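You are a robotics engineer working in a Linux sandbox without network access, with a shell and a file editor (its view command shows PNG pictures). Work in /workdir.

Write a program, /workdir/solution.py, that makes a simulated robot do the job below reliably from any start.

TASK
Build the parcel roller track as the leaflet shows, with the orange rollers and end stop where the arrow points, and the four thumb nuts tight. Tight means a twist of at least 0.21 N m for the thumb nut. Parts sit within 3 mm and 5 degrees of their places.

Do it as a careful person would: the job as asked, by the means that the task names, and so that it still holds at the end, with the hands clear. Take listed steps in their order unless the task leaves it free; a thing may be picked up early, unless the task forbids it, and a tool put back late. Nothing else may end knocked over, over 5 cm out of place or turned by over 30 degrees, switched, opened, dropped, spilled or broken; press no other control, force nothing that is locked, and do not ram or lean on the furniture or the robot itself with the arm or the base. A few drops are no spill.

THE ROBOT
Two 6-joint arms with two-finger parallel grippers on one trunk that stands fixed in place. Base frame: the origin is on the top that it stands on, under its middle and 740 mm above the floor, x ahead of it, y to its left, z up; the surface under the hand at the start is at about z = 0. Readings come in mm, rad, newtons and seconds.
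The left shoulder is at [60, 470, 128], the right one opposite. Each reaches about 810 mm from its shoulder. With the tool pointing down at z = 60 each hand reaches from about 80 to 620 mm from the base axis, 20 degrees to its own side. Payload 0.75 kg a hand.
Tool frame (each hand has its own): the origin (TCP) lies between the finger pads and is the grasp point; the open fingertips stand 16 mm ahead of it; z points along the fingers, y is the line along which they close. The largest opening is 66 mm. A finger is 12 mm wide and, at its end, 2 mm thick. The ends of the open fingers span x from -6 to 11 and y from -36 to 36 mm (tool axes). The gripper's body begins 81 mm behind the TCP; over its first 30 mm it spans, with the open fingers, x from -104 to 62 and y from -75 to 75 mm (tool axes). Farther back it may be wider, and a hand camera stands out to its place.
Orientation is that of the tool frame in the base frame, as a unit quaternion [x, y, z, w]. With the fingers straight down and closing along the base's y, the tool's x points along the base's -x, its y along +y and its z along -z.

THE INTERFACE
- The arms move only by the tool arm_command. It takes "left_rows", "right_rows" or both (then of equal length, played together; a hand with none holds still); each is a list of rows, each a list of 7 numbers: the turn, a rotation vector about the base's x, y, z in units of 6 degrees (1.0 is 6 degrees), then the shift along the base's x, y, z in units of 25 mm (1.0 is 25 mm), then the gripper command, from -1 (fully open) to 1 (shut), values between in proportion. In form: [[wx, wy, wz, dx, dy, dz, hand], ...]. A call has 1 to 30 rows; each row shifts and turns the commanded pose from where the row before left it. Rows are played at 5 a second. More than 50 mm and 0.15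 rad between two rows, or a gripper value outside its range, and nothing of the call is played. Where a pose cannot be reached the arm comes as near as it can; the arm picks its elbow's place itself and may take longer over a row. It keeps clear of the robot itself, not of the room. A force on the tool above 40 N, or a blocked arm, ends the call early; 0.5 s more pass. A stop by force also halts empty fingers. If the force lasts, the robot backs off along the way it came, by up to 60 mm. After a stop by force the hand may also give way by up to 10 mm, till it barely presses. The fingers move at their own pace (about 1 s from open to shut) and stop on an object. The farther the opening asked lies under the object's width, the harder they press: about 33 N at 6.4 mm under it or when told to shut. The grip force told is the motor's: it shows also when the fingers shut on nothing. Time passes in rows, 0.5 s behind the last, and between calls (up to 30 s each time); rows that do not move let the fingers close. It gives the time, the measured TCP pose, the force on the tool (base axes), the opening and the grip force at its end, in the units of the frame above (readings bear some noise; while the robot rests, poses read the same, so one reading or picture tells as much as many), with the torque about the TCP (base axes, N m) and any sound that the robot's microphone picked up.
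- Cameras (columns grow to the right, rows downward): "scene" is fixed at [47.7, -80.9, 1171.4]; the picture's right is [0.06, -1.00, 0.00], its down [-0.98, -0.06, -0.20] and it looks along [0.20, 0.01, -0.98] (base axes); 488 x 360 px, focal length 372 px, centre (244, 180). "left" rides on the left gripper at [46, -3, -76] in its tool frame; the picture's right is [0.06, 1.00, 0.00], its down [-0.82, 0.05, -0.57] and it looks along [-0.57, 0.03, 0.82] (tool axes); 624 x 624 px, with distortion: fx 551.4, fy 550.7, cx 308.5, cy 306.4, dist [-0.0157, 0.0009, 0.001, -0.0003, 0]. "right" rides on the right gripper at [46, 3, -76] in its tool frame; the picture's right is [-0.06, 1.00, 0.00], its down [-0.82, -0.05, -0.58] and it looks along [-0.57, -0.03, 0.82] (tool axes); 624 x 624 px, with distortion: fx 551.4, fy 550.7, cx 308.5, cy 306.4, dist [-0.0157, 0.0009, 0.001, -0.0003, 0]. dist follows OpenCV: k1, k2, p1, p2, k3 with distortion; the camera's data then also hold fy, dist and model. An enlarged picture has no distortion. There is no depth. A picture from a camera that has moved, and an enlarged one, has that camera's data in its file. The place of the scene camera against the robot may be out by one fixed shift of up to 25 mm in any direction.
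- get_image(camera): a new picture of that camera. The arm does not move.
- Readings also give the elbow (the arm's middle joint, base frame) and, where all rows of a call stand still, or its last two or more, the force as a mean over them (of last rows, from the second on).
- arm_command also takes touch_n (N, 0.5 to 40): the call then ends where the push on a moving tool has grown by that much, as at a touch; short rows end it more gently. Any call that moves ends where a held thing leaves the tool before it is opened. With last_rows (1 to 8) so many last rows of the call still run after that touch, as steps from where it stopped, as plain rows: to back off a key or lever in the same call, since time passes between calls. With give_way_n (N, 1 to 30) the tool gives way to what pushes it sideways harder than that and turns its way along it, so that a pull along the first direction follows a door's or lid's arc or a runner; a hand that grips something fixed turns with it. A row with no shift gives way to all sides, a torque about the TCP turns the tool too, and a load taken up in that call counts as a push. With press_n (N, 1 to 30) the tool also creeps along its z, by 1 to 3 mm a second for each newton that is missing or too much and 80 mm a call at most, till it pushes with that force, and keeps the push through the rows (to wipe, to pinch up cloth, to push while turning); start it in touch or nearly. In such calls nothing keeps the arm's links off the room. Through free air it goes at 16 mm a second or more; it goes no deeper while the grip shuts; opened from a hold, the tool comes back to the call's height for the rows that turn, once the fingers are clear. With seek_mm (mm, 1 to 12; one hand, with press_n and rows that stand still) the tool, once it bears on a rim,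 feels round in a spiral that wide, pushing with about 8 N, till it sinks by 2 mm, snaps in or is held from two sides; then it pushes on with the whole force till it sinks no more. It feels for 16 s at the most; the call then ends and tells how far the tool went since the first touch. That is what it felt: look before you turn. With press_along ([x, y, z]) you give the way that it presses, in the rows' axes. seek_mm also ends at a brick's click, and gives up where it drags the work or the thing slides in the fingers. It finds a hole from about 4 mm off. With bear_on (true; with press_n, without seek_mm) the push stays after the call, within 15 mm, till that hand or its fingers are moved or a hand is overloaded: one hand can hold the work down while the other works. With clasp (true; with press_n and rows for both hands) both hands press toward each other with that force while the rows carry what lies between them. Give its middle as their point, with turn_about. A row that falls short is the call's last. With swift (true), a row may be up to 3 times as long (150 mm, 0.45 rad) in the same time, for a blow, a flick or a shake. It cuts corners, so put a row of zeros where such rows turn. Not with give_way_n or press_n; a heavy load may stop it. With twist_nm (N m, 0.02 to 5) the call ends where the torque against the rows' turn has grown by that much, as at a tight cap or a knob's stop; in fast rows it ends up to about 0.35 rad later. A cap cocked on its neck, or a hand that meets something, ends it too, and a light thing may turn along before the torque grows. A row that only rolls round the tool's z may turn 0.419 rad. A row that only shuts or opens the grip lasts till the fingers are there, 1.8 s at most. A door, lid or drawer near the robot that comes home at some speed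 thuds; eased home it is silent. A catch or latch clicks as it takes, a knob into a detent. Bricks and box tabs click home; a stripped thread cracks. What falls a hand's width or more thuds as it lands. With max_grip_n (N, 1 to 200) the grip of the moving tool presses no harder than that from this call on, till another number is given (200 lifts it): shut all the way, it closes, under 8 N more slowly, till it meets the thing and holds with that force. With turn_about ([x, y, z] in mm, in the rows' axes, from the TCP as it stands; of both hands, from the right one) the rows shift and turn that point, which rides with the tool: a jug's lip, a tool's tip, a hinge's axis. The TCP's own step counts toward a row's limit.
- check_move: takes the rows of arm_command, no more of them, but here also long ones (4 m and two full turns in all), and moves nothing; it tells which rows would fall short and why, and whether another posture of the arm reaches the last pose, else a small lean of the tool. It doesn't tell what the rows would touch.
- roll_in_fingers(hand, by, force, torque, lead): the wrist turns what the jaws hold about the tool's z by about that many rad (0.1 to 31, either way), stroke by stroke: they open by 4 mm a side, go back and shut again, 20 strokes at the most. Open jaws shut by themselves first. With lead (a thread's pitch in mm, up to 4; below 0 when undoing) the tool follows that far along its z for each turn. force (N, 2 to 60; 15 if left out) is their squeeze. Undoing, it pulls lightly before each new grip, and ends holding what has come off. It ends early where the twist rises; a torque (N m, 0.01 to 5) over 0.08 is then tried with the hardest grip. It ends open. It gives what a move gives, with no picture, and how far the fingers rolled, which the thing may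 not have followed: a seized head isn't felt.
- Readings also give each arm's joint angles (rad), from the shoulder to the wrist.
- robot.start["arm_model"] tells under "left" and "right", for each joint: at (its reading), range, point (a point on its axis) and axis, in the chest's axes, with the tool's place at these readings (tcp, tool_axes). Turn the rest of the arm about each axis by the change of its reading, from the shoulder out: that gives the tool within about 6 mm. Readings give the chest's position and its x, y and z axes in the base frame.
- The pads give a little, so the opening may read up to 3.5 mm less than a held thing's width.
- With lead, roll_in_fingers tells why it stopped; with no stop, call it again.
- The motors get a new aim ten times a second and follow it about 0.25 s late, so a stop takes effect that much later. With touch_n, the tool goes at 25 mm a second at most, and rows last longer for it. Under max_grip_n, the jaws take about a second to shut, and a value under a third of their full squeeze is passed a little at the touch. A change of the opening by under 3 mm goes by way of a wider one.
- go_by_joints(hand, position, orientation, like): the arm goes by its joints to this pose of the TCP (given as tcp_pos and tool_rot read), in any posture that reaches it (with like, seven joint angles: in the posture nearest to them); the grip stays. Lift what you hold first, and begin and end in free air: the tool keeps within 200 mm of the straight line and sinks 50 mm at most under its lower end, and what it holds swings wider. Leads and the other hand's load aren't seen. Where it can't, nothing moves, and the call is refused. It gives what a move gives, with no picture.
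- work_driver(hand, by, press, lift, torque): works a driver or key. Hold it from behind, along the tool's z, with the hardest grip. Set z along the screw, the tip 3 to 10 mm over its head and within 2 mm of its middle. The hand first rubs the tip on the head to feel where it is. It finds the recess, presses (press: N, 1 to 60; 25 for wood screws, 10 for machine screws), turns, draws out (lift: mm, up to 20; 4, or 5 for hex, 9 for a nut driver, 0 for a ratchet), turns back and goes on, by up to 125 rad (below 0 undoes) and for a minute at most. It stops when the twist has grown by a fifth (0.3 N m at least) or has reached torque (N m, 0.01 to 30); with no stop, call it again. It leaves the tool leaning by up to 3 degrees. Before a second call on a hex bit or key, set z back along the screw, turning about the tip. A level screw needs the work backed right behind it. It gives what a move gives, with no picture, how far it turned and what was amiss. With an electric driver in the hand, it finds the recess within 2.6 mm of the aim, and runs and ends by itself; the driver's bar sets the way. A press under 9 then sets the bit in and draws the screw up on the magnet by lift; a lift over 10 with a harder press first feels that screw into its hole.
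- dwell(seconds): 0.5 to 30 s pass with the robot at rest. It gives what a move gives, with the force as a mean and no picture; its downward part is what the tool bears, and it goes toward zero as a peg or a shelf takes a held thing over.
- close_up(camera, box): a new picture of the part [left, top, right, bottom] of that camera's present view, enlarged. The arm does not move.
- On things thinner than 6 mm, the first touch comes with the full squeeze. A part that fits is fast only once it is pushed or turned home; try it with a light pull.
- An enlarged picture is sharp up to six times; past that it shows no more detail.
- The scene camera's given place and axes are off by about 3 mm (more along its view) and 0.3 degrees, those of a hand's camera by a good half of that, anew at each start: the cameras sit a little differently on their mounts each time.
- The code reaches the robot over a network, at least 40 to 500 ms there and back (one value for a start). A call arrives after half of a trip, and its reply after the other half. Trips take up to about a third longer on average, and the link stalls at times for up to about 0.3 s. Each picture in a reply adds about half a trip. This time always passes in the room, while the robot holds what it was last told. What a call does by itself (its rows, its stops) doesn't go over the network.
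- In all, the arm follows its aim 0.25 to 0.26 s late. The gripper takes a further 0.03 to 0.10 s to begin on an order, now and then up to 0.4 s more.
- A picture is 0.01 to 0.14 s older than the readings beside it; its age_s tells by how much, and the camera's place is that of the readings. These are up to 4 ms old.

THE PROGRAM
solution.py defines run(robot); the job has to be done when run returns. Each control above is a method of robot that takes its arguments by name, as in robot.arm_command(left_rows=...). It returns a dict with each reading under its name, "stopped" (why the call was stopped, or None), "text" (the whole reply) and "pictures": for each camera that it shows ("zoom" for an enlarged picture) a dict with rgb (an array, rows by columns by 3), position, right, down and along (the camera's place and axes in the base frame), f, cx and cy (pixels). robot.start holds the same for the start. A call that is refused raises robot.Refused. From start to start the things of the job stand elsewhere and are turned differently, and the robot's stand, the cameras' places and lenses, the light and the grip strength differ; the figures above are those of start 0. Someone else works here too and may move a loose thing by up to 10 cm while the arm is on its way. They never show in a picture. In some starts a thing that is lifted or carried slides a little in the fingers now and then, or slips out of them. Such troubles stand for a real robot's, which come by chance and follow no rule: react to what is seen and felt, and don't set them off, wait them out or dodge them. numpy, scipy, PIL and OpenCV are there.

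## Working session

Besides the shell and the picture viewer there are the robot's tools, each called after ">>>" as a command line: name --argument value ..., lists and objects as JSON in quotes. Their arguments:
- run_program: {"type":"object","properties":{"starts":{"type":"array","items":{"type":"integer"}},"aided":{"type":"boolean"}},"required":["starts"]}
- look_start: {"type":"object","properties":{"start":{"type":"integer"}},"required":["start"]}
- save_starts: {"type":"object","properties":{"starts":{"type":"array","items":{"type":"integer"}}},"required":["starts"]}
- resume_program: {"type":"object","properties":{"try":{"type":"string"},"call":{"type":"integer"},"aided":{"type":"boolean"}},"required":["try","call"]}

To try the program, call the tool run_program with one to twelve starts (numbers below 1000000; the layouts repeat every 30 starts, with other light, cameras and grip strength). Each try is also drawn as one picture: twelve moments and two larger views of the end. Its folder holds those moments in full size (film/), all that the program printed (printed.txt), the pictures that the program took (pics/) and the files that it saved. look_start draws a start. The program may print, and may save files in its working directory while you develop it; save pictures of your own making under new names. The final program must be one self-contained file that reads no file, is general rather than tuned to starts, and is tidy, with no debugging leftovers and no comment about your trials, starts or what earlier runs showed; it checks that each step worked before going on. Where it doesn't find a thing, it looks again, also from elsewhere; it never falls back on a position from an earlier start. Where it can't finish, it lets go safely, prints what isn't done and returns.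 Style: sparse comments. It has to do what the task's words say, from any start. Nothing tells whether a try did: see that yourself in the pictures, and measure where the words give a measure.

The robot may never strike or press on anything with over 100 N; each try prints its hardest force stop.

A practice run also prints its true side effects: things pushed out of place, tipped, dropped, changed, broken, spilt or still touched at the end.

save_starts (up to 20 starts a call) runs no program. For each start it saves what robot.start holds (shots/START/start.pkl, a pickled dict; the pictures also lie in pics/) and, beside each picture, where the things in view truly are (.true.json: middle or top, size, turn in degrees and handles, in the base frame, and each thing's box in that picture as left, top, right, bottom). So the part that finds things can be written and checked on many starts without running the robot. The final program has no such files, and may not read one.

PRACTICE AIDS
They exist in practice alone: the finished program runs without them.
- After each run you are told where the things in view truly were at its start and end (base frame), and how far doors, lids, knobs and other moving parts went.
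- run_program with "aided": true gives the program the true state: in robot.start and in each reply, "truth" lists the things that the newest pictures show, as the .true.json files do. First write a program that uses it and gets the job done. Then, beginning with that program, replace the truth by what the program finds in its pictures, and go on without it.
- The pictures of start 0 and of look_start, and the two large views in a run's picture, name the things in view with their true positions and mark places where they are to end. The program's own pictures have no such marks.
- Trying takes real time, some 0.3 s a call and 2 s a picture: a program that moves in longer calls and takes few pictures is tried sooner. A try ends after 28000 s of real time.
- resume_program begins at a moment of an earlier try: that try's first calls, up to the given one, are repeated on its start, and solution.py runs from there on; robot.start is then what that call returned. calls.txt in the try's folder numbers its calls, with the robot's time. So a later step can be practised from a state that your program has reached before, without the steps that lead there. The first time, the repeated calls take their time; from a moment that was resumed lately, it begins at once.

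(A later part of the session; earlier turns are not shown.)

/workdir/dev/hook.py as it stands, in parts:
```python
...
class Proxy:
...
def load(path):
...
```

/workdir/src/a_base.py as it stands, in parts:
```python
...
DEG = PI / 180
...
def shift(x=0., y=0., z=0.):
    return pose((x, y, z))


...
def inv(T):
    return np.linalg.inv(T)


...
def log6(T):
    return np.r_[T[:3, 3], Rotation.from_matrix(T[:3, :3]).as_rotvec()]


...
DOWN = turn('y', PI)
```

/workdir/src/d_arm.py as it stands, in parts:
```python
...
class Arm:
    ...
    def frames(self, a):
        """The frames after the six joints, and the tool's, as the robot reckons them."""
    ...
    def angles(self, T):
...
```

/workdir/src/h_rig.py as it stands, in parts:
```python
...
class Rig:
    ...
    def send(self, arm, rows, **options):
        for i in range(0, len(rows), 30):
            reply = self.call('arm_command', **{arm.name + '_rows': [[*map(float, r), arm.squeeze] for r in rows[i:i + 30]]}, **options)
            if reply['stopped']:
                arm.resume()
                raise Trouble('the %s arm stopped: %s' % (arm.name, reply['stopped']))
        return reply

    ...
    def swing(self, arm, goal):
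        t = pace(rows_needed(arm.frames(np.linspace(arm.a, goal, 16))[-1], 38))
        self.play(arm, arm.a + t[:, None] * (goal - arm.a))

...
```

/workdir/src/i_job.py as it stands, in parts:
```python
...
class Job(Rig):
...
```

```bash
cd /workdir; cat dev/hook.py dev/mk.sh dev/st.py dev/lib.py dev/mont.py; ls runs/012_start0 | head -30; ls runs/012_start0 | wc -l; df -h /workdir
```

```text
# ---- development wrapper
import pickle, sys, time, traceback
np.set_printoptions(precision=2, suppress=True, linewidth=220)
class Proxy:
    def __init__(s, robot, n=0): s.r, s.n, s.start, s.t = robot, n, robot.start, 0; s.Refused = robot.Refused
    def __getattr__(s, name):
        f = getattr(s.r, name)
        def g(**kw):
            r = f(**kw); s.n += 1; s.t = r.get('time', s.t); s.last = r
            if r.get('stopped') or name not in ('arm_command', 'get_image', 'close_up'): print('   [%d] %s stopped=%s | %s' % (s.n, name, r.get('stopped'), r['text'][:400].replace('\n', ' ; ') if name != 'arm_command' else ''))
            return r
        return g
def _draw(v):
    im = np.ascontiguousarray(v.rgb[:, :, ::-1]).copy()
    if hasattr(v, 'fit'):
        S, U, r, fit = v.fit
        for u, a, b in zip(U, r, fit): cv2.circle(im, tuple(np.round(u * 16).astype(int)), 12, (0, 0, 255) if b == 0 else (0, 255, 0) if abs(a) < 1.2 else (255, 0, 255), -1, cv2.LINE_AA, 4)
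    return im
JOB = None; LOG = []
def _wrap(cls, name, after=None, before=None):
    f = getattr(cls, name)
    def g(s, *a, **k):
        if before: before(s, *a, **k)
        r = f(s, *a, **k)
        if after: after(s, r, *a, **k)
        return r
    setattr(cls, name, g)
def _obs(s, r, view, only=None, limit=6., learn=True):
    if only is None and learn and JOB is not None:
        n = getattr(view, 'n', 0); cv2.imwrite('v%04d_%s.jpg' % (n, view.camera[0]), _draw(view))
        part = JOB.move.part if JOB.move else None
        txt = ''
        if part in r:
            txt = '%s %d:%.2f' % (part.kind, *r[part])
            if isinstance(part.holder, Arm):
                D = inv(adjoint(s.where(part))) @ (s.frame(part)[1] - s.frame(s.bed)[1]); C = D @ s.P @ D.T
                txt += ' slid%s sd%s' % (log6(JOB.move.grasp @ part.T) * [1, 1, 1, 57.3, 57.3, 57.3], np.sqrt(np.diag(C)) * [1, 1, 1, 57.3, 57.3, 57.3])
            elif part.holder is s.bed: txt += ' off%s' % (log6(inv(JOB.move.end) @ part.T) * [1, 1, 1, 57.3, 57.3, 57.3])
        print('   v%d %s sh%.2f bed(%.1f %.1f %.2f) %s low:%s' % (n, view.camera[0], mean_share(r), *s.bed.T[:2, 3], yaw_of(s.bed.T) / DEG, txt, ' '.join('%s%.2f' % (p.kind[:3], q) for p, (m, q) in r.items() if q < .5 and m > 20)))
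def _shot(s, v, *a): v.n = s.robot.n
def _glide(s, r, arm, T, speed=0, **k):
    e = log6(inv(T) @ arm.tool()); R = T[:3, :3]
    if VERBOSE: print('      g%d z%.1f e%s r%s f%s' % (s.robot.n, T[2, 3], R @ e[:3], R @ e[3:] * 57.3, arm.force.round(0)))
def _play(s, r, arm, path, gain=.7, **k): LOG.append((s.robot.n, s.robot.t, arm.name, path[-1], arm.a, arm.angles(arm.command), arm.friction, arm.force))
def _keep(s, tag):
    robot = s.robot; s.robot = None
    try: pickle.dump((s, robot.n), open('state_%04d_%s.pkl' % (robot.n, tag), 'wb'))
    except Exception as e: print('no state', e)
    s.robot = robot
def _step(s, kind, goals): _keep(s, kind); print('== %s call %d t %.0f lost %s' % (kind, s.robot.n, s.robot.t, [p.kind for p in s.world.parts if p.lost]))
def _pick(s, m): print('  pick %s %s at %s cost %.1f tilt %.0f -> %s' % (m.part.kind, m.arm.name, m.part.T[:2, 3].round(), m.cost, np.arccos(-(m.end @ m.grasp)[2, 2]) / DEG, m.end[:3, 3].round() if m.goal is not None else ('relay', m.end[:2, 3])))
_wrap(World, 'observe', _obs); _wrap(Rig, 'shoot', _shot); _wrap(Rig, 'overview', _shot); _wrap(Rig, 'glide', _glide); _wrap(Rig, 'play', _play)
_wrap(Job, 'step', before=_step); _wrap(Job, 'pick', before=_pick); _wrap(Job, 'screw', before=lambda s, m: _keep(s, 'screw'))
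import types
_m = sys.modules.get(__name__)
if __name__ != '__main__':
    _m = types.ModuleType('sol'); sys.modules['sol'] = _m
    for _k, _v in list(globals().items()):
        if isinstance(_v, type) and _v.__module__ == __name__: _v.__module__ = 'sol'; setattr(_m, _k, _v)
def load(path):
    class U(pickle.Unpickler):
        def find_class(s, mod, name): return globals()[name] if name in ('Job', 'World', 'Arm', 'Part', 'Shape', 'View', 'Move') else super().find_class(mod, name)
    job, n = U(open(path, 'rb')).load()
    for p in job.world.parts:
        p.shape = SHAPES[p.kind]
        if p.goal is not None: p.goal = min(GOALS[p.kind], key=lambda g: abs(g - p.goal).sum())
    if job.move and job.move.goal is not None: job.move.goal = min(GOALS[job.move.part.kind], key=lambda g: abs(g - job.move.goal).sum())
    return job, n
def run(robot):
    global JOB
    t0 = time.process_time()
    try:
        if RESUME:
            JOB, n = load(RESUME); JOB.robot = Proxy(robot, n)
            EXPERIMENT(JOB)
        else:
            JOB = Job(Proxy(robot)); JOB.survey(); JOB.build()
    except BaseException:
        print(traceback.format_exc()[-1200:])
    print('END call', JOB.robot.n, 't', JOB.robot.t, 'cpu', time.process_time() - t0); _keep(JOB, 'end'); pickle.dump(LOG, open('moves.pkl', 'wb'))
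#!/bin/bash
# usage: mk.sh [extra python file]
cd /workdir; cat src/*.py > solution.py
printf '\nVERBOSE = True\nRESUME = None\nEXPERIMENT = lambda job: job.build()\n' >> solution.py
cat dev/hook.py >> solution.py
[ -n "$1" ] && cat "$1" >> solution.py
python3 -c "import ast;ast.parse(open('/workdir/solution.py').read())"
import glob,sys
exec(''.join(open(f).read() for f in sorted(glob.glob('/workdir/src/*.py'))))
VERBOSE=True
exec(open('/workdir/dev/hook.py').read())
sys.path.insert(0,'/workdir/dev'); from mont import mont
import glob,pickle,time,sys
exec(''.join(open(f).read() for f in sorted(glob.glob('/workdir/src/*.py'))))
sys.path.insert(0,'/workdir/dev'); from mont import mont
np.set_printoptions(precision=2,suppress=True,linewidth=200)
NM={'track bed':'bed','notched rail':'rail','guide bar':'bar','spacer':'spacer','end stop':'stop','steel roller':'steel','brake roller':'orange','thumb nut':'nut'}
def draw(v,sc=1.5):
    im=cv2.resize(v.rgb[:,:,::-1],None,fx=sc,fy=sc,interpolation=cv2.INTER_CUBIC)
    if hasattr(v,'fit'):
        S,U,r,fit=v.fit
        for u,a,b in zip(U,r,fit): cv2.circle(im,tuple(np.round(((u+.5)*sc-.5)*16).astype(int)),16,(0,0,255) if b==0 else (0,255,0) if abs(a)<1 else (255,0,255),-1,cv2.LINE_AA,4)
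    return im
import sys,pickle,cv2,numpy as np
def mont(ims,cols,size=None):
    if size: ims=[cv2.resize(i,(size,int(size*i.shape[0]/i.shape[1])),interpolation=cv2.INTER_AREA) for i in ims]
    H=max(i.shape[0] for i in ims); W=max(i.shape[1] for i in ims)
    rows=(len(ims)+cols-1)//cols; M=np.zeros((rows*H,cols*W,3),np.uint8)
    for k,i in enumerate(ims): M[k//cols*H:k//cols*H+i.shape[0],k%cols*W:k%cols*W+i.shape[1]]=i
    return M
if __name__=='__main__':
    L=pickle.load(open(sys.argv[1]+'/log.pkl','rb'))['log']
    idx=eval(sys.argv[2]); ims=[]
    for k in idx:
        im=L[k]['pic']['rgb'][:,:,::-1].copy(); cv2.putText(im,f"{k} {L[k]['tag']}",(5,20),0,0.6,(0,0,255),2); ims.append(im)
    cv2.imwrite('view/'+(sys.argv[5] if len(sys.argv)>5 else 'a')+'.png',mont(ims,int(sys.argv[3]),int(sys.argv[4]) if len(sys.argv)>4 and int(sys.argv[4]) else None))
calls.txt
film
film.png
moves.pkl
pics
printed.txt
solution.py
state_0042_rail.pkl
state_0046_rail.pkl
state_0145_rail.pkl
state_0235_rail.pkl
state_0321_rail.pkl
state_0398_rail.pkl
state_0406_rail.pkl
state_0416_end.pkl
v0009_s.jpg
v0012_l.jpg
v0014_l.jpg
v0016_l.jpg
v0018_l.jpg
v0020_l.jpg
v0022_l.jpg
v0024_l.jpg
v0029_r.jpg
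v0031_r.jpg
v0033_r.jpg
v0035_r.jpg
v0037_r.jpg
v0039_r.jpg
v0041_r.jpg
106
Filesystem      Size  Used Avail Use% Mounted on
/dev/vda        252G  3.3G   78G   4% /
```

```bash
cd /workdir; cat > dev/m1.py <<'E'
import pickle,numpy as np
np.set_printoptions(precision=1,suppress=True,linewidth=220)
L=pickle.load(open('runs/012_start0/moves.pkl','rb'))
last={}
for n,t,name,want,a,cmd,fr,f in L[20:140]:
    w=lambda x:(x+np.pi)%(2*np.pi)-np.pi
    if name in last:
        p=last[name]
        print(n,'%.0f'%t,name[0],'dcmd',w(cmd-p[1])*1e3,'da',(a-p[0])*1e3,'lag',w(cmd-a)*1e3,'err',(a-want)*1e3)
    last[name]=(a,cmd)
E
python3 dev/m1.py | cut -c1-230
```

```text
48 109 r dcmd [  27.1  -75.8 -237.8  290.4  436.1  271. ] da [  21.7  -73.  -249.   288.3  440.5  264.9] lag [ -1.5 -18.4   2.8  19.5 -13.7  -5.6] err [-2.3  5.8 -9.3 -0.8  3.4 -4.3]
50 112 r dcmd [  51.5  123.7  321.3 -288.9 -560.1 -151.5] da [  54.8   96.9  317.5 -288.  -556.2 -137.8] lag [ -4.8   8.4   6.6  18.6 -17.6 -19.2] err [  2.6 -11.1  -0.6  -3.8   0.5   8.4]
51 114 r dcmd [ -5.7  19.4  14.    7.1 -25.6  -5.9] da [  1.3  19.5  14.5   2.8 -25.8  -5.2] lag [-11.8   8.3   6.2  23.  -17.4 -19.9] err [ 3.8 -3.2  0.3 -1.1 -0.   3.2]
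54 116 r dcmd [ -1.4  41.9  39.1  -3.2 -78.8   2.3] da [ -1.5  37.4  43.5   1.6 -78.6  -2.1] lag [-11.7  12.8   1.8  18.2 -17.6 -15.5] err [ 1.  -5.4  4.5  0.1  0.1  0.5]
55 118 r dcmd [ -0.2  51.8  29.5   2.6 -80.8  -4.7] da [  0.6  53.8  27.5  -4.2 -82.1   6.9] lag [-12.4  10.8   3.8  25.  -16.2 -27.1] err [ 1.1  0.3 -0.6 -4.6 -1.3  7.8]
56 120 r dcmd [ -0.6  11.7   6.9   5.6 -17.5  -5.5] da [ -2.6  11.6   7.1   6.5 -16.2  -9.8] lag [-10.5  11.    3.6  24.  -17.5 -22.9] err [-1.6 -0.  -0.1  1.8  0.9 -1.9]
58 122 r dcmd [  -2.3 -125.5  -95.6   -5.2  204.6    4.4] da [ -4.  -94.6 -87.1  -5.  200.9   6.3] lag [ -8.8 -19.9  -4.8  23.8 -13.8 -24.8] err [-2.2 16.9  2.4 -3.6  0.9  5.3]
60 124 r dcmd [  -1.   -62.2 -107.9   -2.3  176.2    1.3] da [  -0.   -60.6 -106.9    1.   171.3   -1.7] lag [ -9.7 -21.6  -5.8  20.4  -8.9 -21.9] err [ 0.3  6.7  1.7  2.3 -4.6 -2. ]
61 128 r dcmd [  299.1   475.   -707.1    -6.8   226.2 -1277.6] da [  287.8   443.1  -684.7     9.7   199.5 -1296.7] lag [  1.5  10.4 -28.2   4.   17.8  -2.8] err [ -7.2 -15.9  22.9  17.2 -28.1 -23. ]
62 128 r dcmd [  5.2  15.2  27.4 -12.  -26.2  20.3] da [  4.3  14.1  19.1  -5.8 -21.1  11.8] lag [  2.4  11.4 -19.9  -2.2  12.7   5.7] err [ -3.   -5.8   4.6  11.3  -7.7 -11.4]
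63 129 r dcmd [  2.2   6.6  12.6  -7.9 -12.9   8.1] da [ 0.5  8.9  4.3 -5.6 -5.8 11.3] lag [  4.    9.1 -11.6  -4.5   5.6   2.4] err [-2.6  0.6 -6.9  5.7  4.8 -0.1]
65 135 r dcmd [  1.9   3.1  22.4  -4.  -24.4   0.2] da [  5.6   2.5  20.6  -8.8 -23.2   4.6] lag [ 0.3  9.7 -9.8  0.3  4.4 -2. ] err [ 2.9 -0.4 -3.8 -3.1  2.7  4.3]
68 137 r dcmd [ -5.8   2.1  12.8   5.6 -13.8  -5.5] da [  0.9   0.2  21.5   1.5 -18.5  -3.1] lag [ -6.3  11.6 -18.5   4.4   9.1  -4.5] err [ 3.5 -2.   7.5 -0.6 -4.  -0.2]
69 138 r dcmd [ -2.4   1.4 -11.3   0.4   7.2   1.4] da [-3.8  0.4 -0.3  4.2  2.6 -3.2] lag [ -4.9  12.6 -29.5   0.6  13.7   0.1] err [-0.3 -1.6  7.2  3.6 -1.4 -3.4]
70 139 r dcmd [ 2.   1.1 -5.1 -6.9  1.   5.2] da [-0.7  0.5 -0.8 -3.8  0.4  6.1] lag [ -2.3  13.2 -33.8  -2.5  14.2  -0.8] err [-1.  -1.1  6.5 -0.3 -0.9  2.7]
71 139 r dcmd [  3.    2.6   7.    1.6 -12.6  -5.8] da [  0.5   1.7   2.3  -3.1 -15.8  -4.6] lag [  0.3  14.1 -29.1   2.2  17.4  -2. ] err [-0.6 -1.2  1.7 -3.3 -7.9 -2. ]
72 140 r dcmd [ 0.4  0.8 -5.6  5.3  9.9  5.4] da [ -0.4   7.4 -11.    1.9  16.8  -0. ] lag [  1.    7.5 -23.7   5.6  10.5   3.5] err [-0.9  6.2 -9.3 -1.4  9.  -2.1]
73 141 r dcmd [  0.7 -18.4  12.5   1.  -10.7   1.5] da [ 0.2  0.1  4.8  1.6 -8.   5.6] lag [  1.5 -11.  -16.    5.    7.8  -0.6] err [-0.7  6.4 -4.5  0.2  1.   3.5]
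74 142 r dcmd [ 0.5 -4.5  3.1 -1.2 -0.7 -6.5] da [ 1.6 -1.3  3.5 -0.6 -0.6 -3.3] lag [  0.4 -14.2 -16.4   4.3   7.8  -3.8] err [ 0.9  5.1 -0.9 -0.4  0.3  0.2]
75 143 r dcmd [-4.6 -3.6  0.7  1.3 -0.2 -0.1] da [-0.2 -0.2  0.1  0.2  1.4 -6. ] lag [ -4.1 -17.6 -15.9   5.4   6.1   2.1] err [ 0.7  4.9 -0.8 -0.1  1.8 -5.8]
76 143 r dcmd [-0.5 -3.4  0.6  0.1 -1.2  8.1] da [-2.2 -0.8  0.2  4.1 -2.   0.5] lag [ -2.4 -20.2 -15.5   1.5   6.8   9.7] err [-1.5  4.1 -0.6  3.9 -0.2 -5.3]
77 144 r dcmd [ 5.  -2.9  0.4 -7.1  1.4  3.7] da [-0.2 -0.7 -0.1 -4.1  0.7  8.6] lag [  2.9 -22.4 -15.   -1.6   7.5   4.9] err [-1.7  3.4 -0.7 -0.2  0.5  3.2]
78 145 r dcmd [ 1.2 -2.4  0.5  1.1 -1.6 -6.3] da [ 0.1 -1.4 -0.7  0.6 -0.8 -1.3] lag [  3.9 -23.3 -13.8  -1.1   6.7  -0.1] err [-1.6  2.  -1.4  0.4 -0.3  1.9]
79 146 r dcmd [  1.1  10.6  10.1  -1.3 -11.5  -1.3] da [  3.3  -0.5  10.6  -3.8 -14.2  -1.3] lag [  1.7 -12.2 -14.2   1.4   9.5  -0. ] err [ 1.7 -1.   0.  -3.4 -2.8  0.6]
80 147 r dcmd [ -4.8   8.4  11.1   6.1 -13.   -0.2] da [-0.  -0.2  5.5  1.7 -6.8 -0.9] lag [-3.  -3.6 -8.6  5.8  3.3  0.6] err [ 1.6 -4.7 -5.6 -1.7  4.8 -0.4]
83 149 r dcmd [  1.5 -33.4 -41.6  -2.9  56.3  -0.1] da [ -0.4 -13.9 -25.3   0.2  44.9   0.5] lag [ -1.1 -23.  -24.9   2.7  14.7   0. ] err [-1.2  3.1  7.5  2.3 -4.6  0.4]
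84 150 r dcmd [ -4.6 -14.2  42.5   9.9 -52.1  -2. ] da [ -0.6 -13.1  26.8   8.2 -40.3  -0.5] lag [ -5.1 -24.1  -9.1   4.4   2.8  -1.4] err [ 3.7  2.1 -7.5 -1.   6.   1.6]
85 151 r dcmd [-2.6 -1.4  5.2  0.7 -4.2 -1.1] da [-2.3 -0.8  1.9  1.3 -3.   0. ] lag [ -5.3 -24.7  -5.8   3.7   1.6  -2.5] err [ 1.3  1.2 -5.6  0.3  3.   1.6]
88 152 r dcmd [ -1.5  14.6  15.2   1.2 -15.9  -1.7] da [ -1.8   0.1  27.8   0.4 -29.5  -0.2] lag [ -5.  -10.2 -18.5   4.5  15.2  -3.9] err [  0.1  -0.2  11.   -0.7 -12.7   1.9]
89 153 r dcmd [ -0.1   0.1 -13.7   0.5  13.3  -1.3] da [ 0.1 -0.8 -7.1  1.5 17.3 -2.1] lag [ -5.3  -9.2 -25.1   3.4  11.2  -3.2] err [ 0.3 -1.   3.9  0.9  4.6 -0.2]
90 154 r dcmd [-0.2  0.7 -2.8 -5.  -7.6  0.9] da [-1.1 -0.5 -6.9  0.2 -3.  -1.7] lag [ -4.4  -8.  -21.   -1.8   6.6  -0.6] err [-0.8 -1.5 -3.   1.1  1.6 -1.8]
91 155 r dcmd [ 4.6  3.  14.9 -0.8 -9.9  4.5] da [  0.5   0.2   9.9  -0.7 -12.5  -0. ] lag [ -0.2  -5.1 -15.9  -1.9   9.3   3.9] err [-0.4 -3.3  0.1  0.4 -2.2 -1.8]
92 156 r dcmd [ 0.3  2.3 -0.7 -0.3  5.9  1.3] da [-0.1  0.4  0.7 -4.2 -0.2  0.2] lag [  0.2  -3.2 -17.3   2.1  15.4   5. ] err [-0.5 -3.   0.8 -3.8 -2.3 -1.7]
93 156 r dcmd [ 0.4  2.1 -5.9  7.1  1.6  1.2] da [0.4 0.  0.1 1.  0.4 8.9] lag [  0.2  -1.1 -23.3   8.2  16.6  -2.8] err [-0.1 -2.9  0.9 -2.9 -1.9  7.2]
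94 157 r dcmd [ 0.1  2.1 -0.6  2.   1.4 -9.1] da [-0.2  0.1 -0.3  3.3 -0.3 -5. ] lag [  0.5   0.9 -23.6   6.9  18.3  -6.9] err [-0.3 -2.9  0.6  0.4 -2.3  2.3]
95 158 r dcmd [ 0.2  2.  -0.4 -2.7  1.6 -1.6] da [ 0.2 -0.6  0.7  0.6  5.4 -4. ] lag [  0.5   3.5 -24.7   3.7  14.5  -4.4] err [-0.1 -3.5  1.2  1.   3.1 -1.8]
96 159 r dcmd [ 0.1  2.5 -0.8 -2.7 -6.6  5.2] da [-0.1  0.2 -0.8 -0.3 -7.3 -0.1] lag [  0.8   5.8 -24.7   1.2  15.2   0.9] err [-0.3 -3.3  0.4  0.7 -4.2 -1.8]
97 159 r dcmd [ 0.2  2.3 -0.3 -0.5  7.3  1.3] da [ 0.2  0.2  1.  -2.4  7.5  1.6] lag [  0.7   7.9 -26.    3.1  15.1   0.6] err [-0.  -3.1  1.4 -1.7  3.3 -0.2]
98 160 r dcmd [ 0.   2.2 -1.   5.6 -6.7  0.2] da [-0.1  0.2 -0.3  2.5 -0.6 -0.2] lag [  0.8   9.9 -26.7   6.3   9.    0.9] err [-0.1 -2.9  1.1  0.8  2.7 -0.4]
99 161 r dcmd [  0.1   4.8  14.1  -4.6 -13.5   0.2] da [-0.2  4.9 -0.3  0.6 -8.8  0.7] lag [  1.2   9.8 -12.2   1.1   4.3   0.4] err [-0.4 -0.7 -8.2  1.3  5.5  0.3]
100 163 r dcmd [  0.3   4.   14.8  -0.9 -17.2  -2.1] da [  0.4   2.4  14.4  -0.2 -22.5  -0.3] lag [  1.   11.4 -11.8   0.3   9.6  -1.4] err [-0.  -2.  -4.5  1.1 -2.6  0.1]
103 164 r dcmd [ -1.2 -34.3 -49.9  -1.7  64.8   0.8] da [ -0.5  -0.5 -35.2  -4.3  59.6   2.4] lag [  0.3 -22.4 -26.4   2.9  14.7  -3. ] err [-0.9 18.8  6.4 -2.1 -2.   2.4]
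104 166 r dcmd [ -6.7 -37.2  70.7  17.8 -82.9 -11.7] da [ -4.  -33.8  54.3  20.4 -73.7 -12.7] lag [ -2.5 -25.8 -10.    0.3   5.6  -2. ] err [ 0.1  9.  -8.5  6.4  4.2 -3.1]
105 166 r dcmd [-0.1 -6.3  5.9 -8.9 -2.9  6.2] da [ -0.4  -6.9   5.8 -11.1  -3.8   8.5] lag [ -2.2 -25.2  -9.9   2.5   6.4  -4.4] err [-0.3  2.1 -2.7 -4.7  0.4  5.4]
106 167 r dcmd [ 1.8 -1.5  1.9  7.7 -0.3 -7.8] da [ 0.6 -3.6  3.3  4.6  0.1 -8. ] lag [ -1.  -23.1 -11.3   5.7   6.1  -4.1] err [ 0.3 -1.5  0.6 -0.1  0.5 -2.6]
109 169 r dcmd [ -1.6  16.2  11.    0.4 -14.7   5.9] da [ -0.1  -0.8  11.8   2.5 -11.5   3.7] lag [ -2.6  -6.1 -12.1   3.6   2.9  -2. ] err [ 0.1 -3.4  1.   2.   3.3  1. ]
110 169 r dcmd [-0.1  2.4 -6.7 -5.8 -2.3 -4.7] da [ -0.3  -0.3   2.4  -2.3 -14.5  -0.1] lag [ -2.4  -3.4 -21.2   0.1  15.   -6.6] err [ -0.2  -3.7   3.4  -0.3 -11.1   0.9]
111 170 r dcmd [ 1.   2.6 -2.4  1.7 12.2 -0.7] da [ 0.3 -0.3  1.  -0.5  4.2 -9.2] lag [ -1.6  -0.5 -24.5   2.3  23.1   1.9] err [ 0.1 -4.   4.3 -0.8 -7.  -8.2]
112 171 r dcmd [-0.6  4.9  9.6  3.5 -8.3  9.6] da [-0.2  0.1  5.2  0.2 -1.   9.2] lag [ -2.    4.3 -20.2   5.6  15.8   2.4] err [-0.1 -6.   3.  -0.6  0.8  1.1]
113 172 r dcmd [ 0.4  4.2 -8.1  0.4 -0.5 -4.8] da [ 0.2  0.4 -1.2 -0.6  2.3  3. ] lag [ -1.8   8.2 -27.1   6.6  13.   -5.4] err [ 0.1 -5.6  1.8 -1.2  3.   4.1]
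114 173 r dcmd [-0.6  4.  -1.3  0.8 -2.1 -2.9] da [-0.1  2.4 -1.1  0.3  0.1 -0. ] lag [ -2.3   9.7 -27.3   7.2  10.9  -8.3] err [ 0.  -3.3  0.8 -0.9  3.1  4.1]
115 173 r dcmd [-0.1  2.3 -0.5  0.7 -2.1 -2.9] da [ 0.3  2.  -1.4  4.6 -2.  -7.3] lag [ -2.7  10.1 -26.5   3.2  10.7  -3.8] err [ 0.3 -1.3 -0.6  3.7  1.1 -3.2]
116 174 r dcmd [-0.4  0.9  5.3 -7.  -0.8  6.3] da [ 0.2  0.6  0.9 -3.7 -4.6  4.4] lag [ -3.3  10.4 -22.   -0.1  14.5  -2. ] err [ 0.6 -0.7  0.2 -0.  -3.5  1.2]
117 175 r dcmd [-0.4  0.5 -1.8  0.1  6.8 -4.8] da [-0.2  1.1 -0.3 -1.2  2.1  1.8] lag [ -3.5   9.7 -23.6   1.2  19.2  -8.6] err [ 0.4  0.4 -0.  -1.2 -1.4  3. ]
118 176 r dcmd [-0.3 -8.1  0.4  5.1  1.  -2.1] da [-0.4 -0.2  0.3  0.5  8.3 -6.5] lag [ -3.4   1.8 -23.5   5.8  11.8  -4.2] err [-0.   0.3  0.2 -0.7  7.  -3.5]
119 176 r dcmd [ 0.2 -4.9 -1.7  0.5 -9.3  6.5] da [-0.1  0.5 -2.8 -0.3 -1.8  4.6] lag [ -3.1  -3.6 -22.4   6.6   4.4  -2.3] err [-0.1  0.8 -2.6 -1.   5.1  1.1]
120 178 r dcmd [  1.1  15.   14.4   0.8 -15.2  -5. ] da [  0.3  -0.2  12.3   3.1 -21.3  -1. ] lag [ -2.3  11.5 -20.3   4.3  10.5  -6.3] err [ 0.1 -2.4  1.1  2.  -4.6  0.3]
121 179 r dcmd [ -0.1   5.2   9.8  -5.3 -12.1  -0.4] da [ 0.1  2.9  4.7  0.3 -7.  -1.5] lag [ -2.5  13.8 -15.1  -1.3   5.4  -5.1] err [ 0.2 -3.5 -4.6  2.3  2.8 -1. ]
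124 181 r dcmd [ -0.9 -35.7 -42.4  -1.   59.1   5.6] da [ -0.6  -0.8 -32.1  -0.6  52.    0.8] lag [ -2.8 -21.1 -25.4  -1.8  12.6  -0.3] err [-0.7 19.2  2.   1.6 -1.3 -1.3]
125 182 r dcmd [ -5.7 -26.4  51.5  17.8 -63.1 -13.8] da [ -2.2 -22.9  35.    7.4 -53.7  -9.4] lag [ -6.3 -24.6  -9.    8.6   3.2  -4.7] err [ 3.3  9.3 -9.9 -5.5  4.6 -0. ]
126 183 r dcmd [-2.3 -6.5  6.9  3.8 -3.2  0.3] da [-3.  -6.3  8.   6.3 -3.9  1.2] lag [ -5.6 -24.8 -10.    6.1   3.9  -5.6] err [ 0.3  3.  -1.9  0.8  0.7  1.1]
129 184 r dcmd [ -1.1  14.2  11.2   1.8 -13.6  -2.7] da [ -2.5  -1.   14.5   0.9 -18.5  -4.6] lag [ -4.2  -9.6 -13.4   7.    8.9  -3.7] err [-1.3 -0.3  2.8 -0.7 -4.8 -1.8]
130 185 r dcmd [ 4.9  0.2 -7.9  0.5  7.7  5.2] da [ 0.2  0.2 -0.  -0.5  0.1  0.1] lag [  0.6  -9.6 -21.3   8.   16.5   1.4] err [-1.2 -0.1  2.8 -1.2 -4.7 -1.7]
131 186 r dcmd [ 0.8  0.1 -1.9  0.8  3.3  1.2] da [-0.1 -0.2  0.1  2.3  8.8 -0.1] lag [  1.5  -9.3 -23.3   6.5  11.    2.7] err [-1.2 -0.3  2.9  1.1  4.1 -1.8]
132 186 r dcmd [  0.9   2.5  10.4  -5.1 -16.    1. ] da [ 0.4  0.2 -0.7 -0.  -7.2  0.1] lag [  1.9  -6.9 -12.2   1.4   2.3   3.6] err [-0.9 -2.4 -4.3  1.   5.6 -1.4]
133 187 r dcmd [ 0.6  1.7  3.  -0.7 -3.9  1. ] da [-0.2 -0.6  5.1 -0.2 -9.8  2. ] lag [  2.8  -4.6 -14.3   0.9   8.2   2.7] err [-1.1 -3.   0.8  0.8 -4.2  0.5]
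134 188 r dcmd [ 0.8  2.1 -6.6 -0.6  7.4 -3.1] da [ 1.4 -0.3  0.6  0.1 -0.4  1.1] lag [  2.2  -2.2 -21.4   0.3  16.   -1.5] err [ 0.3 -3.3  1.4  0.9 -4.6  1.6]
135 189 r dcmd [-1.5  2.3 -1.  -0.6  3.3 -2.4] da [ 0.2  0.4  1.  -0.2  0.2  0.1] lag [  0.5  -0.3 -23.4  -0.1  19.   -4. ] err [ 0.5 -3.   2.4  0.7 -4.5  1.7]
136 190 r dcmd [-2.8  2.1 -1.7 -0.5  3.1 -1.2] da [ 0.4 -0.4  1.1  0.1  4.8  0.2] lag [ -2.7   2.3 -26.1  -0.6  17.4  -5.4] err [ 0.9 -3.4  3.4  0.7  0.3  1.9]
137 190 r dcmd [-0.9  2.4 -2.4 -0.5 -2.2 -1.3] da [-0.1  0.3 -0.7  0.2  3.  -0. ] lag [ -3.5   4.4 -27.8  -1.3  12.2  -6.7] err [ 0.8 -3.1  2.7  1.   3.3  1.9]
138 191 r dcmd [-0.5  2.2 -1.9 -0.7 -4.8 -1.3] da [-0.1  0.2 -0.7 -0.   0.2 -0. ] lag [ -3.9   6.4 -28.9  -2.    7.2  -8. ] err [ 0.7 -2.9  2.   0.9  3.5  1.9]
139 192 r dcmd [-0.5  2.  -1.4 -0.6 -2.5 -1.3] da [-1.1  0.  -3.9 -0.4 -0.1 -0.3] lag [ -3.3   8.4 -26.4  -2.3   4.8  -9. ] err [-0.5 -2.9 -1.9  0.6  3.5  1.6]
140 193 r dcmd [  2.9   5.2  15.7  -0.3 -14.   -1.5] da [  0.8   2.2   6.7  -3.4 -21.1  -7.3] lag [ -1.1  11.4 -17.4   0.9  11.9  -3.2] err [ 0.3 -3.9 -3.6 -3.  -6.1 -5.3]
141 194 r dcmd [ -1.2   6.2  11.9   6.1 -11.3   6.2] da [ 0.2  5.   7.  -0.2 -7.   0.7] lag [ -2.4  12.6 -12.5   7.2   7.5   2.3] err [ 0.4 -3.1 -6.7 -3.4  1.3 -4.2]
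144 196 r dcmd [ -1.2 -36.2 -39.3  -6.4  55.4   0.3] da [ -0.7  -2.1 -22.8  -0.1  47.8   1.6] lag [ -3.  -21.6 -29.    0.9  15.1   1. ] err [-0.7 18.6  7.1  1.6 -2.6 -0.8]
145 197 r dcmd [ -0.6  -8.  -46.4  -1.4  61.3   1.6] da [ -0.5  -9.6 -45.5  -0.7  57.    1.9] lag [ -3.1 -20.  -29.9   0.1  19.5   0.6] err [-0.2  4.   3.1 -0.2 -5.1  0.1]
146 202 l dcmd [  678.6  -250.    -20.3   530.3   393.1 -1382.8] da [  675.5  -234.8   -25.2   523.5   372.1 -1374.1] lag [ -9.3 -11.8  -4.4  14.   -4.3 -12.7] err [  1.5   1.4  -0.4  -2.3 -15.5   2.4]
147 203 r dcmd [ -0.5  -6.1 -30.2  -0.9  33.6   1. ] da [ -0.4  -6.8 -28.7  -0.3  35.8   2.2] lag [ -3.2 -19.4 -31.4  -0.5  17.2  -0.6] err [0.  0.6 2.4 0.6 0.7 1.3]
148 204 r dcmd [ -3.1 -30.2  56.2  18.  -70.4  -6.5] da [ -1.1 -22.   27.6  12.1 -50.6   0.1] lag [ -5.2 -27.6  -2.8   5.4  -2.5  -7.2] err [  2.1   8.4 -21.9  -1.3  15.6   3. ]
149 205 r dcmd [ -1.3   1.4  46.9   1.4 -49.8  -3.7] da [ -2.   -1.8  52.7   1.4 -55.9  -7.6] lag [ -4.5 -24.4  -8.6   5.4   3.6  -3.4] err [-0.1 -0.7 -0.8 -0.4 -1.5 -2.9]
150 206 r dcmd [  1.4  18.5  14.4   0.5 -16.8   5.3] da [  0.1  -0.1  15.    2.8 -15.7   0.9] lag [-3.2 -5.8 -9.1  3.1  2.5  1. ] err [-0.2 -4.7  0.3  2.2  0.6 -1.3]
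151 210 l dcmd [-1844.6    95.9   170.7   561.8  -508.2 -1175. ] da [-1860.     77.7   159.5   573.8  -501.1 -1187.2] lag [  6.1   6.5   6.8   2.1 -11.3  -0.5] err [-18.9  -3.8  -5.3  11.3  -2.  -11.5]
152 211 r dcmd [  3.    8.4  15.3  -5.6 -21.   -1.8] da [ -0.1  -0.6  13.7  -2.9 -21.4   0.6] lag [-0.1  3.1 -7.5  0.4  2.9 -1.4] err [ -0.3 -10.4  -1.5  -1.   -0.2   0.3]
153 212 r dcmd [ 0.2  7.3  1.   5.1  1.  -1.4] da [ 0.2  4.1  8.9 -0.4 -3.2 -0.1] lag [ -0.    6.3 -15.3   5.8   7.   -2.7] err [-0.1 -6.3  7.4 -1.4 -3.3  0.1]
156 214 r dcmd [ -1.    6.9 -13.3   0.3   4.5   1.4] da [ 0.4  8.7 -7.9  0.1  5.   0.2] lag [ -1.4   4.5 -20.6   6.1   6.6  -1.4] err [-0.2 -0.1  1.5 -0.6  3.  -0.7]
157 215 r dcmd [ 0.9  0.1 -1.1  0.4 -6.5  2.9] da [-0.5  5.1 -9.6  3.7  0.4  0.5] lag [  0.1  -0.5 -12.1   2.8  -0.3   1. ] err [-0.7  5.  -8.1  3.1  3.3 -0.2]
158 215 r dcmd [  1.1 -17.5  11.7  -6.5  -2.3   0.1] da [ 0.3 -0.3  5.2 -1.2 -4.6  0.1] lag [  0.9 -17.6  -5.6  -2.5   1.9   1. ] err [-0.4  4.6 -2.9  1.8 -1.2 -0.1]
159 216 r dcmd [ 0.3 -3.2  2.  -1.3  5.3  0.1] da [-0.3 -0.4  7.5 -0.2  0.9 -0.2] lag [  1.4 -20.5 -11.1  -3.6   6.3   1.2] err [-0.7  4.3  4.6  1.6 -0.4 -0.2]
160 217 r dcmd [ 0.5 -3.  -9.2 -1.1  0.2  0.2] da [ 0.2 -0.8  0.1 -7.6 -3.   2. ] lag [  1.7 -22.7 -20.4   2.9   9.6  -0.6] err [-0.5  3.5  4.7 -6.  -3.3  1.8]
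161 218 r dcmd [ 0.3 -2.4 -3.3  8.6  2.3 -5.2] da [ 2.3 -1.3 -0.1  9.2  0.7 -5.2] lag [ -0.2 -23.8 -23.7   2.4  11.2  -0.6] err [ 1.8  2.2  4.7  3.1 -2.6 -3.4]
162 219 r dcmd [-5.2 -1.5 -3.3 -6.6  1.8  6.4] da [-0.4 -0.3 -4.  -7.3  3.8  7.2] lag [ -5.  -25.  -23.    3.1   9.2  -1.4] err [ 1.4  1.9  0.7 -4.2  1.2  3.7]
165 220 r dcmd [ -1.2  15.9   4.5   6.7 -12.6  -6.5] da [ -0.8  -1.4   0.7   5.  -10.1  -4.5] lag [ -5.4  -7.7 -19.2   4.8   6.6  -3.4] err [ 0.8 -2.8 -3.5  1.4 -1.5 -0.9]
166 221 r dcmd [-0.5  2.   8.5 -5.4  5.5  4.6] da [-1.2  0.6  4.3  0.4 -2.1  1.7] lag [ -4.7  -6.4 -15.1  -0.9  14.2  -0.5] err [-0.4 -2.2  0.8  1.8 -3.6  0.9]
167 222 r dcmd [ 2.5  1.5 -6.5 -1.2  2.5 -4.6] da [ 0.  -0.2  1.4 -0.3  0.1  0. ] lag [ -2.2  -4.6 -22.9  -1.9  16.7  -5.1] err [-0.4 -2.4  2.2  1.5 -3.6  0.9]
168 222 r dcmd [  2.2   4.1  10.7  -0.9 -10.6  -1. ] da [-0.4 -0.2  2.  -2.9  0.  -4.2] lag [  0.4  -0.4 -14.2   0.1   6.1  -1.9] err [-0.9 -5.  -2.1 -1.5  5.2 -3. ]
169 223 r dcmd [ 0.6  3.5  1.5  5.5 -3.6  6.1] da [  0.7   0.2   5.6   0.6 -10.7   4.7] lag [  0.3   3.  -18.4   4.9  13.2  -0.6] err [-0.2 -4.8  3.5 -0.9 -5.6  1.8]
170 224 r dcmd [ 0.1  3.4 -8.5  0.6  8.3 -5.2] da [-0.4  0.2  0.3 -0.1  4.1 -1.9] lag [  0.9   6.2 -27.1   5.7  17.4  -3.9] err [-0.6 -4.6  3.8 -1.  -1.4 -0.1]
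171 225 r dcmd [ 0.4  3.2 -2.6  0.7  1.   0.8] da [ 0.   0.3 -0.5  0.1  1.7 -3.4] lag [  1.3   9.2 -29.2   6.3  16.7   0.4] err [-0.6 -4.4  3.2 -0.9  0.3 -3.5]
172 225 r dcmd [ 0.4  3.1 -2.3  0.6 -1.6  5.7] da [-0.1  2.3 -5.   0.3  3.5 10.6] lag [  1.7  10.  -26.5   6.6  11.6  -4.5] err [-0.7 -2.1 -1.7 -0.6  3.7  7. ]
173 226 r dcmd [ 0.5  1.5  7.2  0.4 -5.6 -8.9] da [ 0.4  2.2 -0.9  0.  -0.9 -3.4] lag [  1.8   9.3 -18.4   7.    6.8 -10.1] err [-0.2  0.  -2.6 -0.6  2.9  3.7]
174 227 r dcmd [ 0.2 -0.8  1.9  0.4 -2.  -2.6] da [ 1.1  0.2  0.2 -0.4 -0.5 -1.9] lag [  0.8   8.3 -16.7   7.8   5.3 -10.7] err [ 0.9  0.3 -2.5 -1.   2.4  1.8]
175 228 r dcmd [ -4.5   4.    9.9   0.9 -13.2  -1.7] da [-0.   4.8  0.7  0.3 -9.2 -5.1] lag [-3.7  7.4 -7.5  8.4  1.4 -7.4] err [ 0.8  1.7 -9.9 -0.9  4.7 -2.8]
176 230 r dcmd [ -0.3   3.5  14.9   0.7 -16.7   4.8] da [ -0.5   0.6  16.6   4.4 -21.5  -2. ] lag [-3.5 10.3 -9.3  4.7  6.3 -0.6] err [ 0.2 -2.  -3.2  3.3 -2.6 -4.2]
179 231 r dcmd [  0.4 -37.1 -45.9  -6.   63.2   0.8] da [ -1.1  -7.5 -24.   -1.3  54.    2. ] lag [ -2.1 -19.3 -31.2   0.1  15.5  -1.7] err [-1.3 14.6 14.3  1.9 -6.1 -0.9]
180 232 r dcmd [ -3.9 -27.3  53.9  15.  -72.9  -7.1] da [ -1.7 -24.3  34.7  11.1 -60.8  -5. ] lag [ -4.4 -22.4 -12.    4.1   3.5  -3.8] err [ 1.8  7.5 -8.9  1.   5.8 -2.2]
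181 233 r dcmd [-1.3 -5.2  6.2 -5.1 -4.   5.6] da [-2.5 -5.7  7.4 -0.8 -6.4  1.1] lag [ -3.1 -21.9 -13.2  -0.2   5.9   0.6] err [-0.7  1.7 -1.5  0.2 -0.6 -1.1]
184 235 r dcmd [ -0.3  14.9  11.5   6.2 -13.7  -5. ] da [ -0.6  -0.5  21.3   0.9 -21.3  -3.5] lag [ -2.8  -6.5 -22.9   5.1  13.5  -0.9] err [-0.5 -0.9  9.3 -0.8 -7.8 -2.8]
185 235 r dcmd [  3.    0.6 -12.5   0.6   9.9   6. ] da [-0.3  0.1 -4.1  2.3  5.4 -0.1] lag [  0.6  -5.9 -31.3   3.4  17.9   5.2] err [-0.9 -0.8  5.2  1.4 -2.4 -2.9]
186 236 r dcmd [ 1.9  0.6 -3.6 -5.4  1.7  2.1] da [-0.2 -0.5 -6.8 -0.6  3.4  3.1] lag [  2.7  -4.9 -28.1  -1.4  16.2   4.2] err [-1.1 -1.3 -1.7  0.8  1.   0.2]
187 237 r dcmd [  0.8   3.5  13.3  -0.3 -13.8  -4. ] da [ 2.3 -0.2 -1.8 -1.  -5.5  2.7] lag [  1.3  -1.1 -13.1  -0.7   7.9  -2.6] err [ 1.1 -4.2 -9.5 -0.4  4.2  3.4]
188 238 r dcmd [-4.8  2.9  6.7  2.6 -2.9 -3. ] da [ 0.5  0.5  5.4 -0.6 -5.4 -0. ] lag [ -4.    1.3 -11.8   2.5  10.4  -5.5] err [ 1.6 -3.7 -4.2 -1.1 -1.3  3.3]
189 239 r dcmd [-1.2  2.6  2.9  2.8  5.3 -2.3] da [-1.5 -0.1  2.3  2.   3.3 -3.2] lag [ -3.6   3.9 -11.2   3.4  12.4  -4.6] err [ 0.1 -3.7 -1.9  1.   2.1  0.1]
190 240 r dcmd [-0.1  2.6  1.3 -5.1 -5.9 -0.1] da [0.3 1.5 1.5 0.  0.5 0.1] lag [ -4.    5.  -11.4  -1.7   6.   -4.8] err [ 0.4 -2.2 -0.3  1.   2.6  0.2]
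191 240 r dcmd [-0.3  1.5  0.2 -0.7 -1.8 -0.1] da [-0.7  4.7 -0.9  0.3 -0.1 -0.3] lag [ -3.6   1.9 -10.2  -2.7   4.3  -4.6] err [-0.3  2.5 -1.2  1.2  2.5 -0.1]
192 241 r dcmd [  1.7 -15.7   0.9  -0.9  -1.7   0.5] da [ 0.6 -0.4  0.7 -9.  -3.   3.1] lag [ -2.4 -13.4 -10.1   5.4   5.6  -7.2] err [ 0.3  2.  -0.5 -7.7 -0.5  3. ]
193 242 r dcmd [-1.5 -1.4  0.4  9.8  3.4 -2.5] da [-0.3 -0.1  0.2  8.6 -0.3 -1.9] lag [ -3.7 -14.8  -9.9   6.6   9.2  -7.9] err [ 0.   2.  -0.3  0.9 -0.8  1.1]
194 243 r dcmd [-0.1 -1.4  0.2 -5.   2.  -0.8] da [-0.1 -0.2  1.3  0.5  1.4 -2.6] lag [ -3.7 -16.  -11.    1.1   9.8  -6. ] err [-0.1  1.8  1.   1.4  0.6 -1.5]
195 244 r dcmd [  1.1  16.3   7.3  -0.6 -16.3   4.3] da [  0.6  -0.4   3.7  -0.4 -12.7  -0.5] lag [-3.2  0.8 -7.4  0.8  6.1 -1.2] err [ 0.4 -2.2 -3.3  0.7 -0.6 -1.3]
```

```bash
cd /workdir; cat > dev/x1.py <<'E'

def run(robot):
    J = Job(Proxy(robot)); arm = J.arms[0]; OUT = []
    def go(path, tag, **k):
        rows = []
        for c in path:
            T = arm.frames(c)[-1]
            rows.append(np.r_[log6(T @ inv(arm.command))[3:] / (6 * DEG), (T - arm.command)[:3, 3] / 25]); arm.command = T
        r = J.send(arm, rows, **k)
        OUT.append((tag, r['time'], np.array(path), arm.a.copy(), arm.force, np.array(r['left_moment'])))
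    a0 = arm.angles(shift(300, 120, 150) @ DOWN)
    J.swing(arm, a0)
    c = a0.copy(); d = np.array([1, -1, 1, 1, -1, 1.]) * 1e-3
    for tag, step, rows, n in (('s5r1', 5, 1, 24), ('s5r5', -5, 5, 24), ('s1r1', 1, 1, 30), ('s.3', -.3, 1, 30), ('s10r2', 10, 2, 14)):
        c = c + 45 * np.sign(step) * d; go([c], 'lead')
        for i in range(n):
            go([c + step * d * (k + 1) / rows for k in range(rows)], tag); c = c + step * d
        for i in range(5): go([c], tag + 'z')
    go(list(np.linspace(c, a0, 5)), 'lead'); c = a0
    for tag, hi, lo, n, rep in (('dg1', 1.5, .3, 12, 1), ('dg2', 1.5, .3, 12, 2), ('dg3', 2.5, .5, 24, 1)):
        F = np.array([3, 14, 7, 4, 4, 4]) * 1e-3
        for i in range(10):
            go([a0 + np.random.default_rng(i).normal(0, .02, 6)] * 2, 'lead')
            go([a0 + (-1) ** k * s * F for k, s in enumerate(np.linspace(hi, lo, n)) for _ in range(rep)] + [a0], tag)
    pickle.dump(OUT, open('x.pkl', 'wb'))
E
dev/mk.sh dev/x1.py
```

```text
(no output)
```

>>> run_program --starts '[0]' --aided true

```text
start 0: the program crashed; ended at 307 s after 212 calls; force stops 0; side effects: none; picture: runs/013_start0/film.png
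truly, at the start (base frame, mm): track bed middle [218.0, 5.0, 39.0], turned 80.0 degrees; notched rail middle [306.0, 244.0, 15.0], turned 179.0 degrees; guide bar middle [355.0, 298.0, 8.0], turned 4.0 degrees; spacer middle [356.0, 67.0, 6.0], turned -172.0 degrees; notched rail middle [329.0, -208.0, 15.0], turned -7.0 degrees; guide bar middle [381.0, -270.0, 8.0], turned 0.0 degrees; spacer middle [486.0, -307.0, 6.0], turned -76.0 degrees; end stop middle [464.0, 29.0, 12.0], turned 14.0 degrees; steel roller middle [257.0, 400.0, 24.0], turned 0.0 degrees; steel roller middle [257.0, -380.0, 24.0], turned 0.0 degrees; steel roller middle [369.0, 400.0, 24.0], turned 0.0 degrees; steel roller middle [371.0, -380.0, 24.0], turned 0.0 degrees; steel roller middle [425.0, 400.0, 24.0], turned 0.0 degrees; brake roller middle [315.0, 400.0, 24.0], turned 0.0 degrees; brake roller middle [313.0, -380.0, 24.0], turned 0.0 degrees; thumb nut middle [493.0, 162.0, 8.0], turned -48.0 degrees
truly, at the end (base frame, mm): track bed middle [218.0, 5.0, 39.0], turned 80.0 degrees; notched rail middle [306.0, 244.0, 15.0], turned 179.0 degrees; guide bar middle [355.0, 298.0, 8.0], turned 4.0 degrees; spacer middle [356.0, 67.0, 6.0], turned -172.0 degrees; notched rail middle [329.0, -208.0, 15.0], turned -7.0 degrees; guide bar middle [381.0, -270.0, 8.0], turned 0.0 degrees; spacer middle [486.0, -307.0, 6.0], turned -76.0 degrees; end stop middle [464.0, 29.0, 12.0], turned 14.0 degrees; steel roller middle [257.0, 400.0, 24.0], turned 0.0 degrees; steel roller middle [257.0, -380.0, 24.0], turned 0.0 degrees; steel roller middle [369.0, 400.0, 24.0], turned 0.0 degrees; steel roller middle [371.0, -380.0, 24.0], turned 0.0 degrees; steel roller middle [425.0, 400.0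, 24.0], turned 0.0 degrees; brake roller middle [315.0, 400.0, 24.0], turned 0.0 degrees; brake roller middle [313.0, -380.0, 24.0], turned 0.0 degrees; thumb nut middle [493.0, 162.0, 8.0], turned -48.0 degrees
Traceback (most recent call last):
  File "solution.py", line 1803, in run
    go([a0 + (-1) ** k * s * F for k, s in enumerate(np.linspace(hi, lo, n)) for _ in range(rep)] + [a0], tag)
    ~~^^^^^^^^^^^^^^^^^^^^^^^^^^^^^^^^^^^^^^^^^^^^^^^^^^^^^^^^^^^^^^^^^^^^^^^^^^^^^^^^^^^^^^^^^^^^^^^^^^^^^^^^
  File "solution.py", line 1788, in go
    r = J.send(arm, rows, **k)
  File "solution.py", line 1235, in send
    reply = self.call('arm_command', **{arm.name + '_rows': [[*map(float, r), arm.squeeze] for r in rows[i:i + 30]]}, **options)
  File "solution.py", line 1228, in call
    reply = getattr(self.robot, control)(**arguments)
  File "solution.py", line 1708, in g
    r = f(**kw); s.n += 1; s.t = r.get('time', s.t); s.last = r
Refused: row 1 steps farther than a row can; nothing moved
```

```bash
cd /workdir; sed -i "s/('dg3', 2.5, .5, 24, 1)/('dg3', 2., .4, 24, 1)/; s/        OUT.append((tag, r\['time'\].*/&; pickle.dump(OUT, open('x.pkl', 'wb'))/" dev/x1.py; dev/mk.sh dev/x1.py
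```

```text
(no output)
```

>>> run_program --starts '[0]' --aided true

```text
start 0: the program crashed; ended at 307 s after 212 calls; force stops 0; side effects: none; picture: runs/014_start0/film.png
truly, at the start (base frame, mm): track bed middle [218.0, 5.0, 39.0], turned 80.0 degrees; notched rail middle [306.0, 244.0, 15.0], turned 179.0 degrees; guide bar middle [355.0, 298.0, 8.0], turned 4.0 degrees; spacer middle [356.0, 67.0, 6.0], turned -172.0 degrees; notched rail middle [329.0, -208.0, 15.0], turned -7.0 degrees; guide bar middle [381.0, -270.0, 8.0], turned 0.0 degrees; spacer middle [486.0, -307.0, 6.0], turned -76.0 degrees; end stop middle [464.0, 29.0, 12.0], turned 14.0 degrees; steel roller middle [257.0, 400.0, 24.0], turned 0.0 degrees; steel roller middle [257.0, -380.0, 24.0], turned 0.0 degrees; steel roller middle [369.0, 400.0, 24.0], turned 0.0 degrees; steel roller middle [371.0, -380.0, 24.0], turned 0.0 degrees; steel roller middle [425.0, 400.0, 24.0], turned 0.0 degrees; brake roller middle [315.0, 400.0, 24.0], turned 0.0 degrees; brake roller middle [313.0, -380.0, 24.0], turned 0.0 degrees; thumb nut middle [493.0, 162.0, 8.0], turned -48.0 degrees
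truly, at the end (base frame, mm): track bed middle [218.0, 5.0, 39.0], turned 80.0 degrees; notched rail middle [306.0, 244.0, 15.0], turned 179.0 degrees; guide bar middle [355.0, 298.0, 8.0], turned 4.0 degrees; spacer middle [356.0, 67.0, 6.0], turned -172.0 degrees; notched rail middle [329.0, -208.0, 15.0], turned -7.0 degrees; guide bar middle [381.0, -270.0, 8.0], turned 0.0 degrees; spacer middle [486.0, -307.0, 6.0], turned -76.0 degrees; end stop middle [464.0, 29.0, 12.0], turned 14.0 degrees; steel roller middle [257.0, 400.0, 24.0], turned 0.0 degrees; steel roller middle [257.0, -380.0, 24.0], turned 0.0 degrees; steel roller middle [369.0, 400.0, 24.0], turned 0.0 degrees; steel roller middle [371.0, -380.0, 24.0], turned 0.0 degrees; steel roller middle [425.0, 400.0, 24.0], turned 0.0 degrees; brake roller middle [315.0, 400.0, 24.0], turned 0.0 degrees; brake roller middle [313.0, -380.0, 24.0], turned 0.0 degrees; thumb nut middle [493.0, 162.0, 8.0], turned -48.0 degrees
Traceback (most recent call last):
  File "solution.py", line 1803, in run
    go([a0 + (-1) ** k * s * F for k, s in enumerate(np.linspace(hi, lo, n)) for _ in range(rep)] + [a0], tag)
    ~~^^^^^^^^^^^^^^^^^^^^^^^^^^^^^^^^^^^^^^^^^^^^^^^^^^^^^^^^^^^^^^^^^^^^^^^^^^^^^^^^^^^^^^^^^^^^^^^^^^^^^^^^
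  File "solution.py", line 1788, in go
    r = J.send(arm, rows, **k)
  File "solution.py", line 1235, in send
    reply = self.call('arm_command', **{arm.name + '_rows': [[*map(float, r), arm.squeeze] for r in rows[i:i + 30]]}, **options)
  File "solution.py", line 1228, in call
    reply = getattr(self.robot, control)(**arguments)
  File "solution.py", line 1708, in g
    r = f(**kw); s.n += 1; s.t = r.get('time', s.t); s.last = r
Refused: row 1 steps farther than a row can; nothing moved
```

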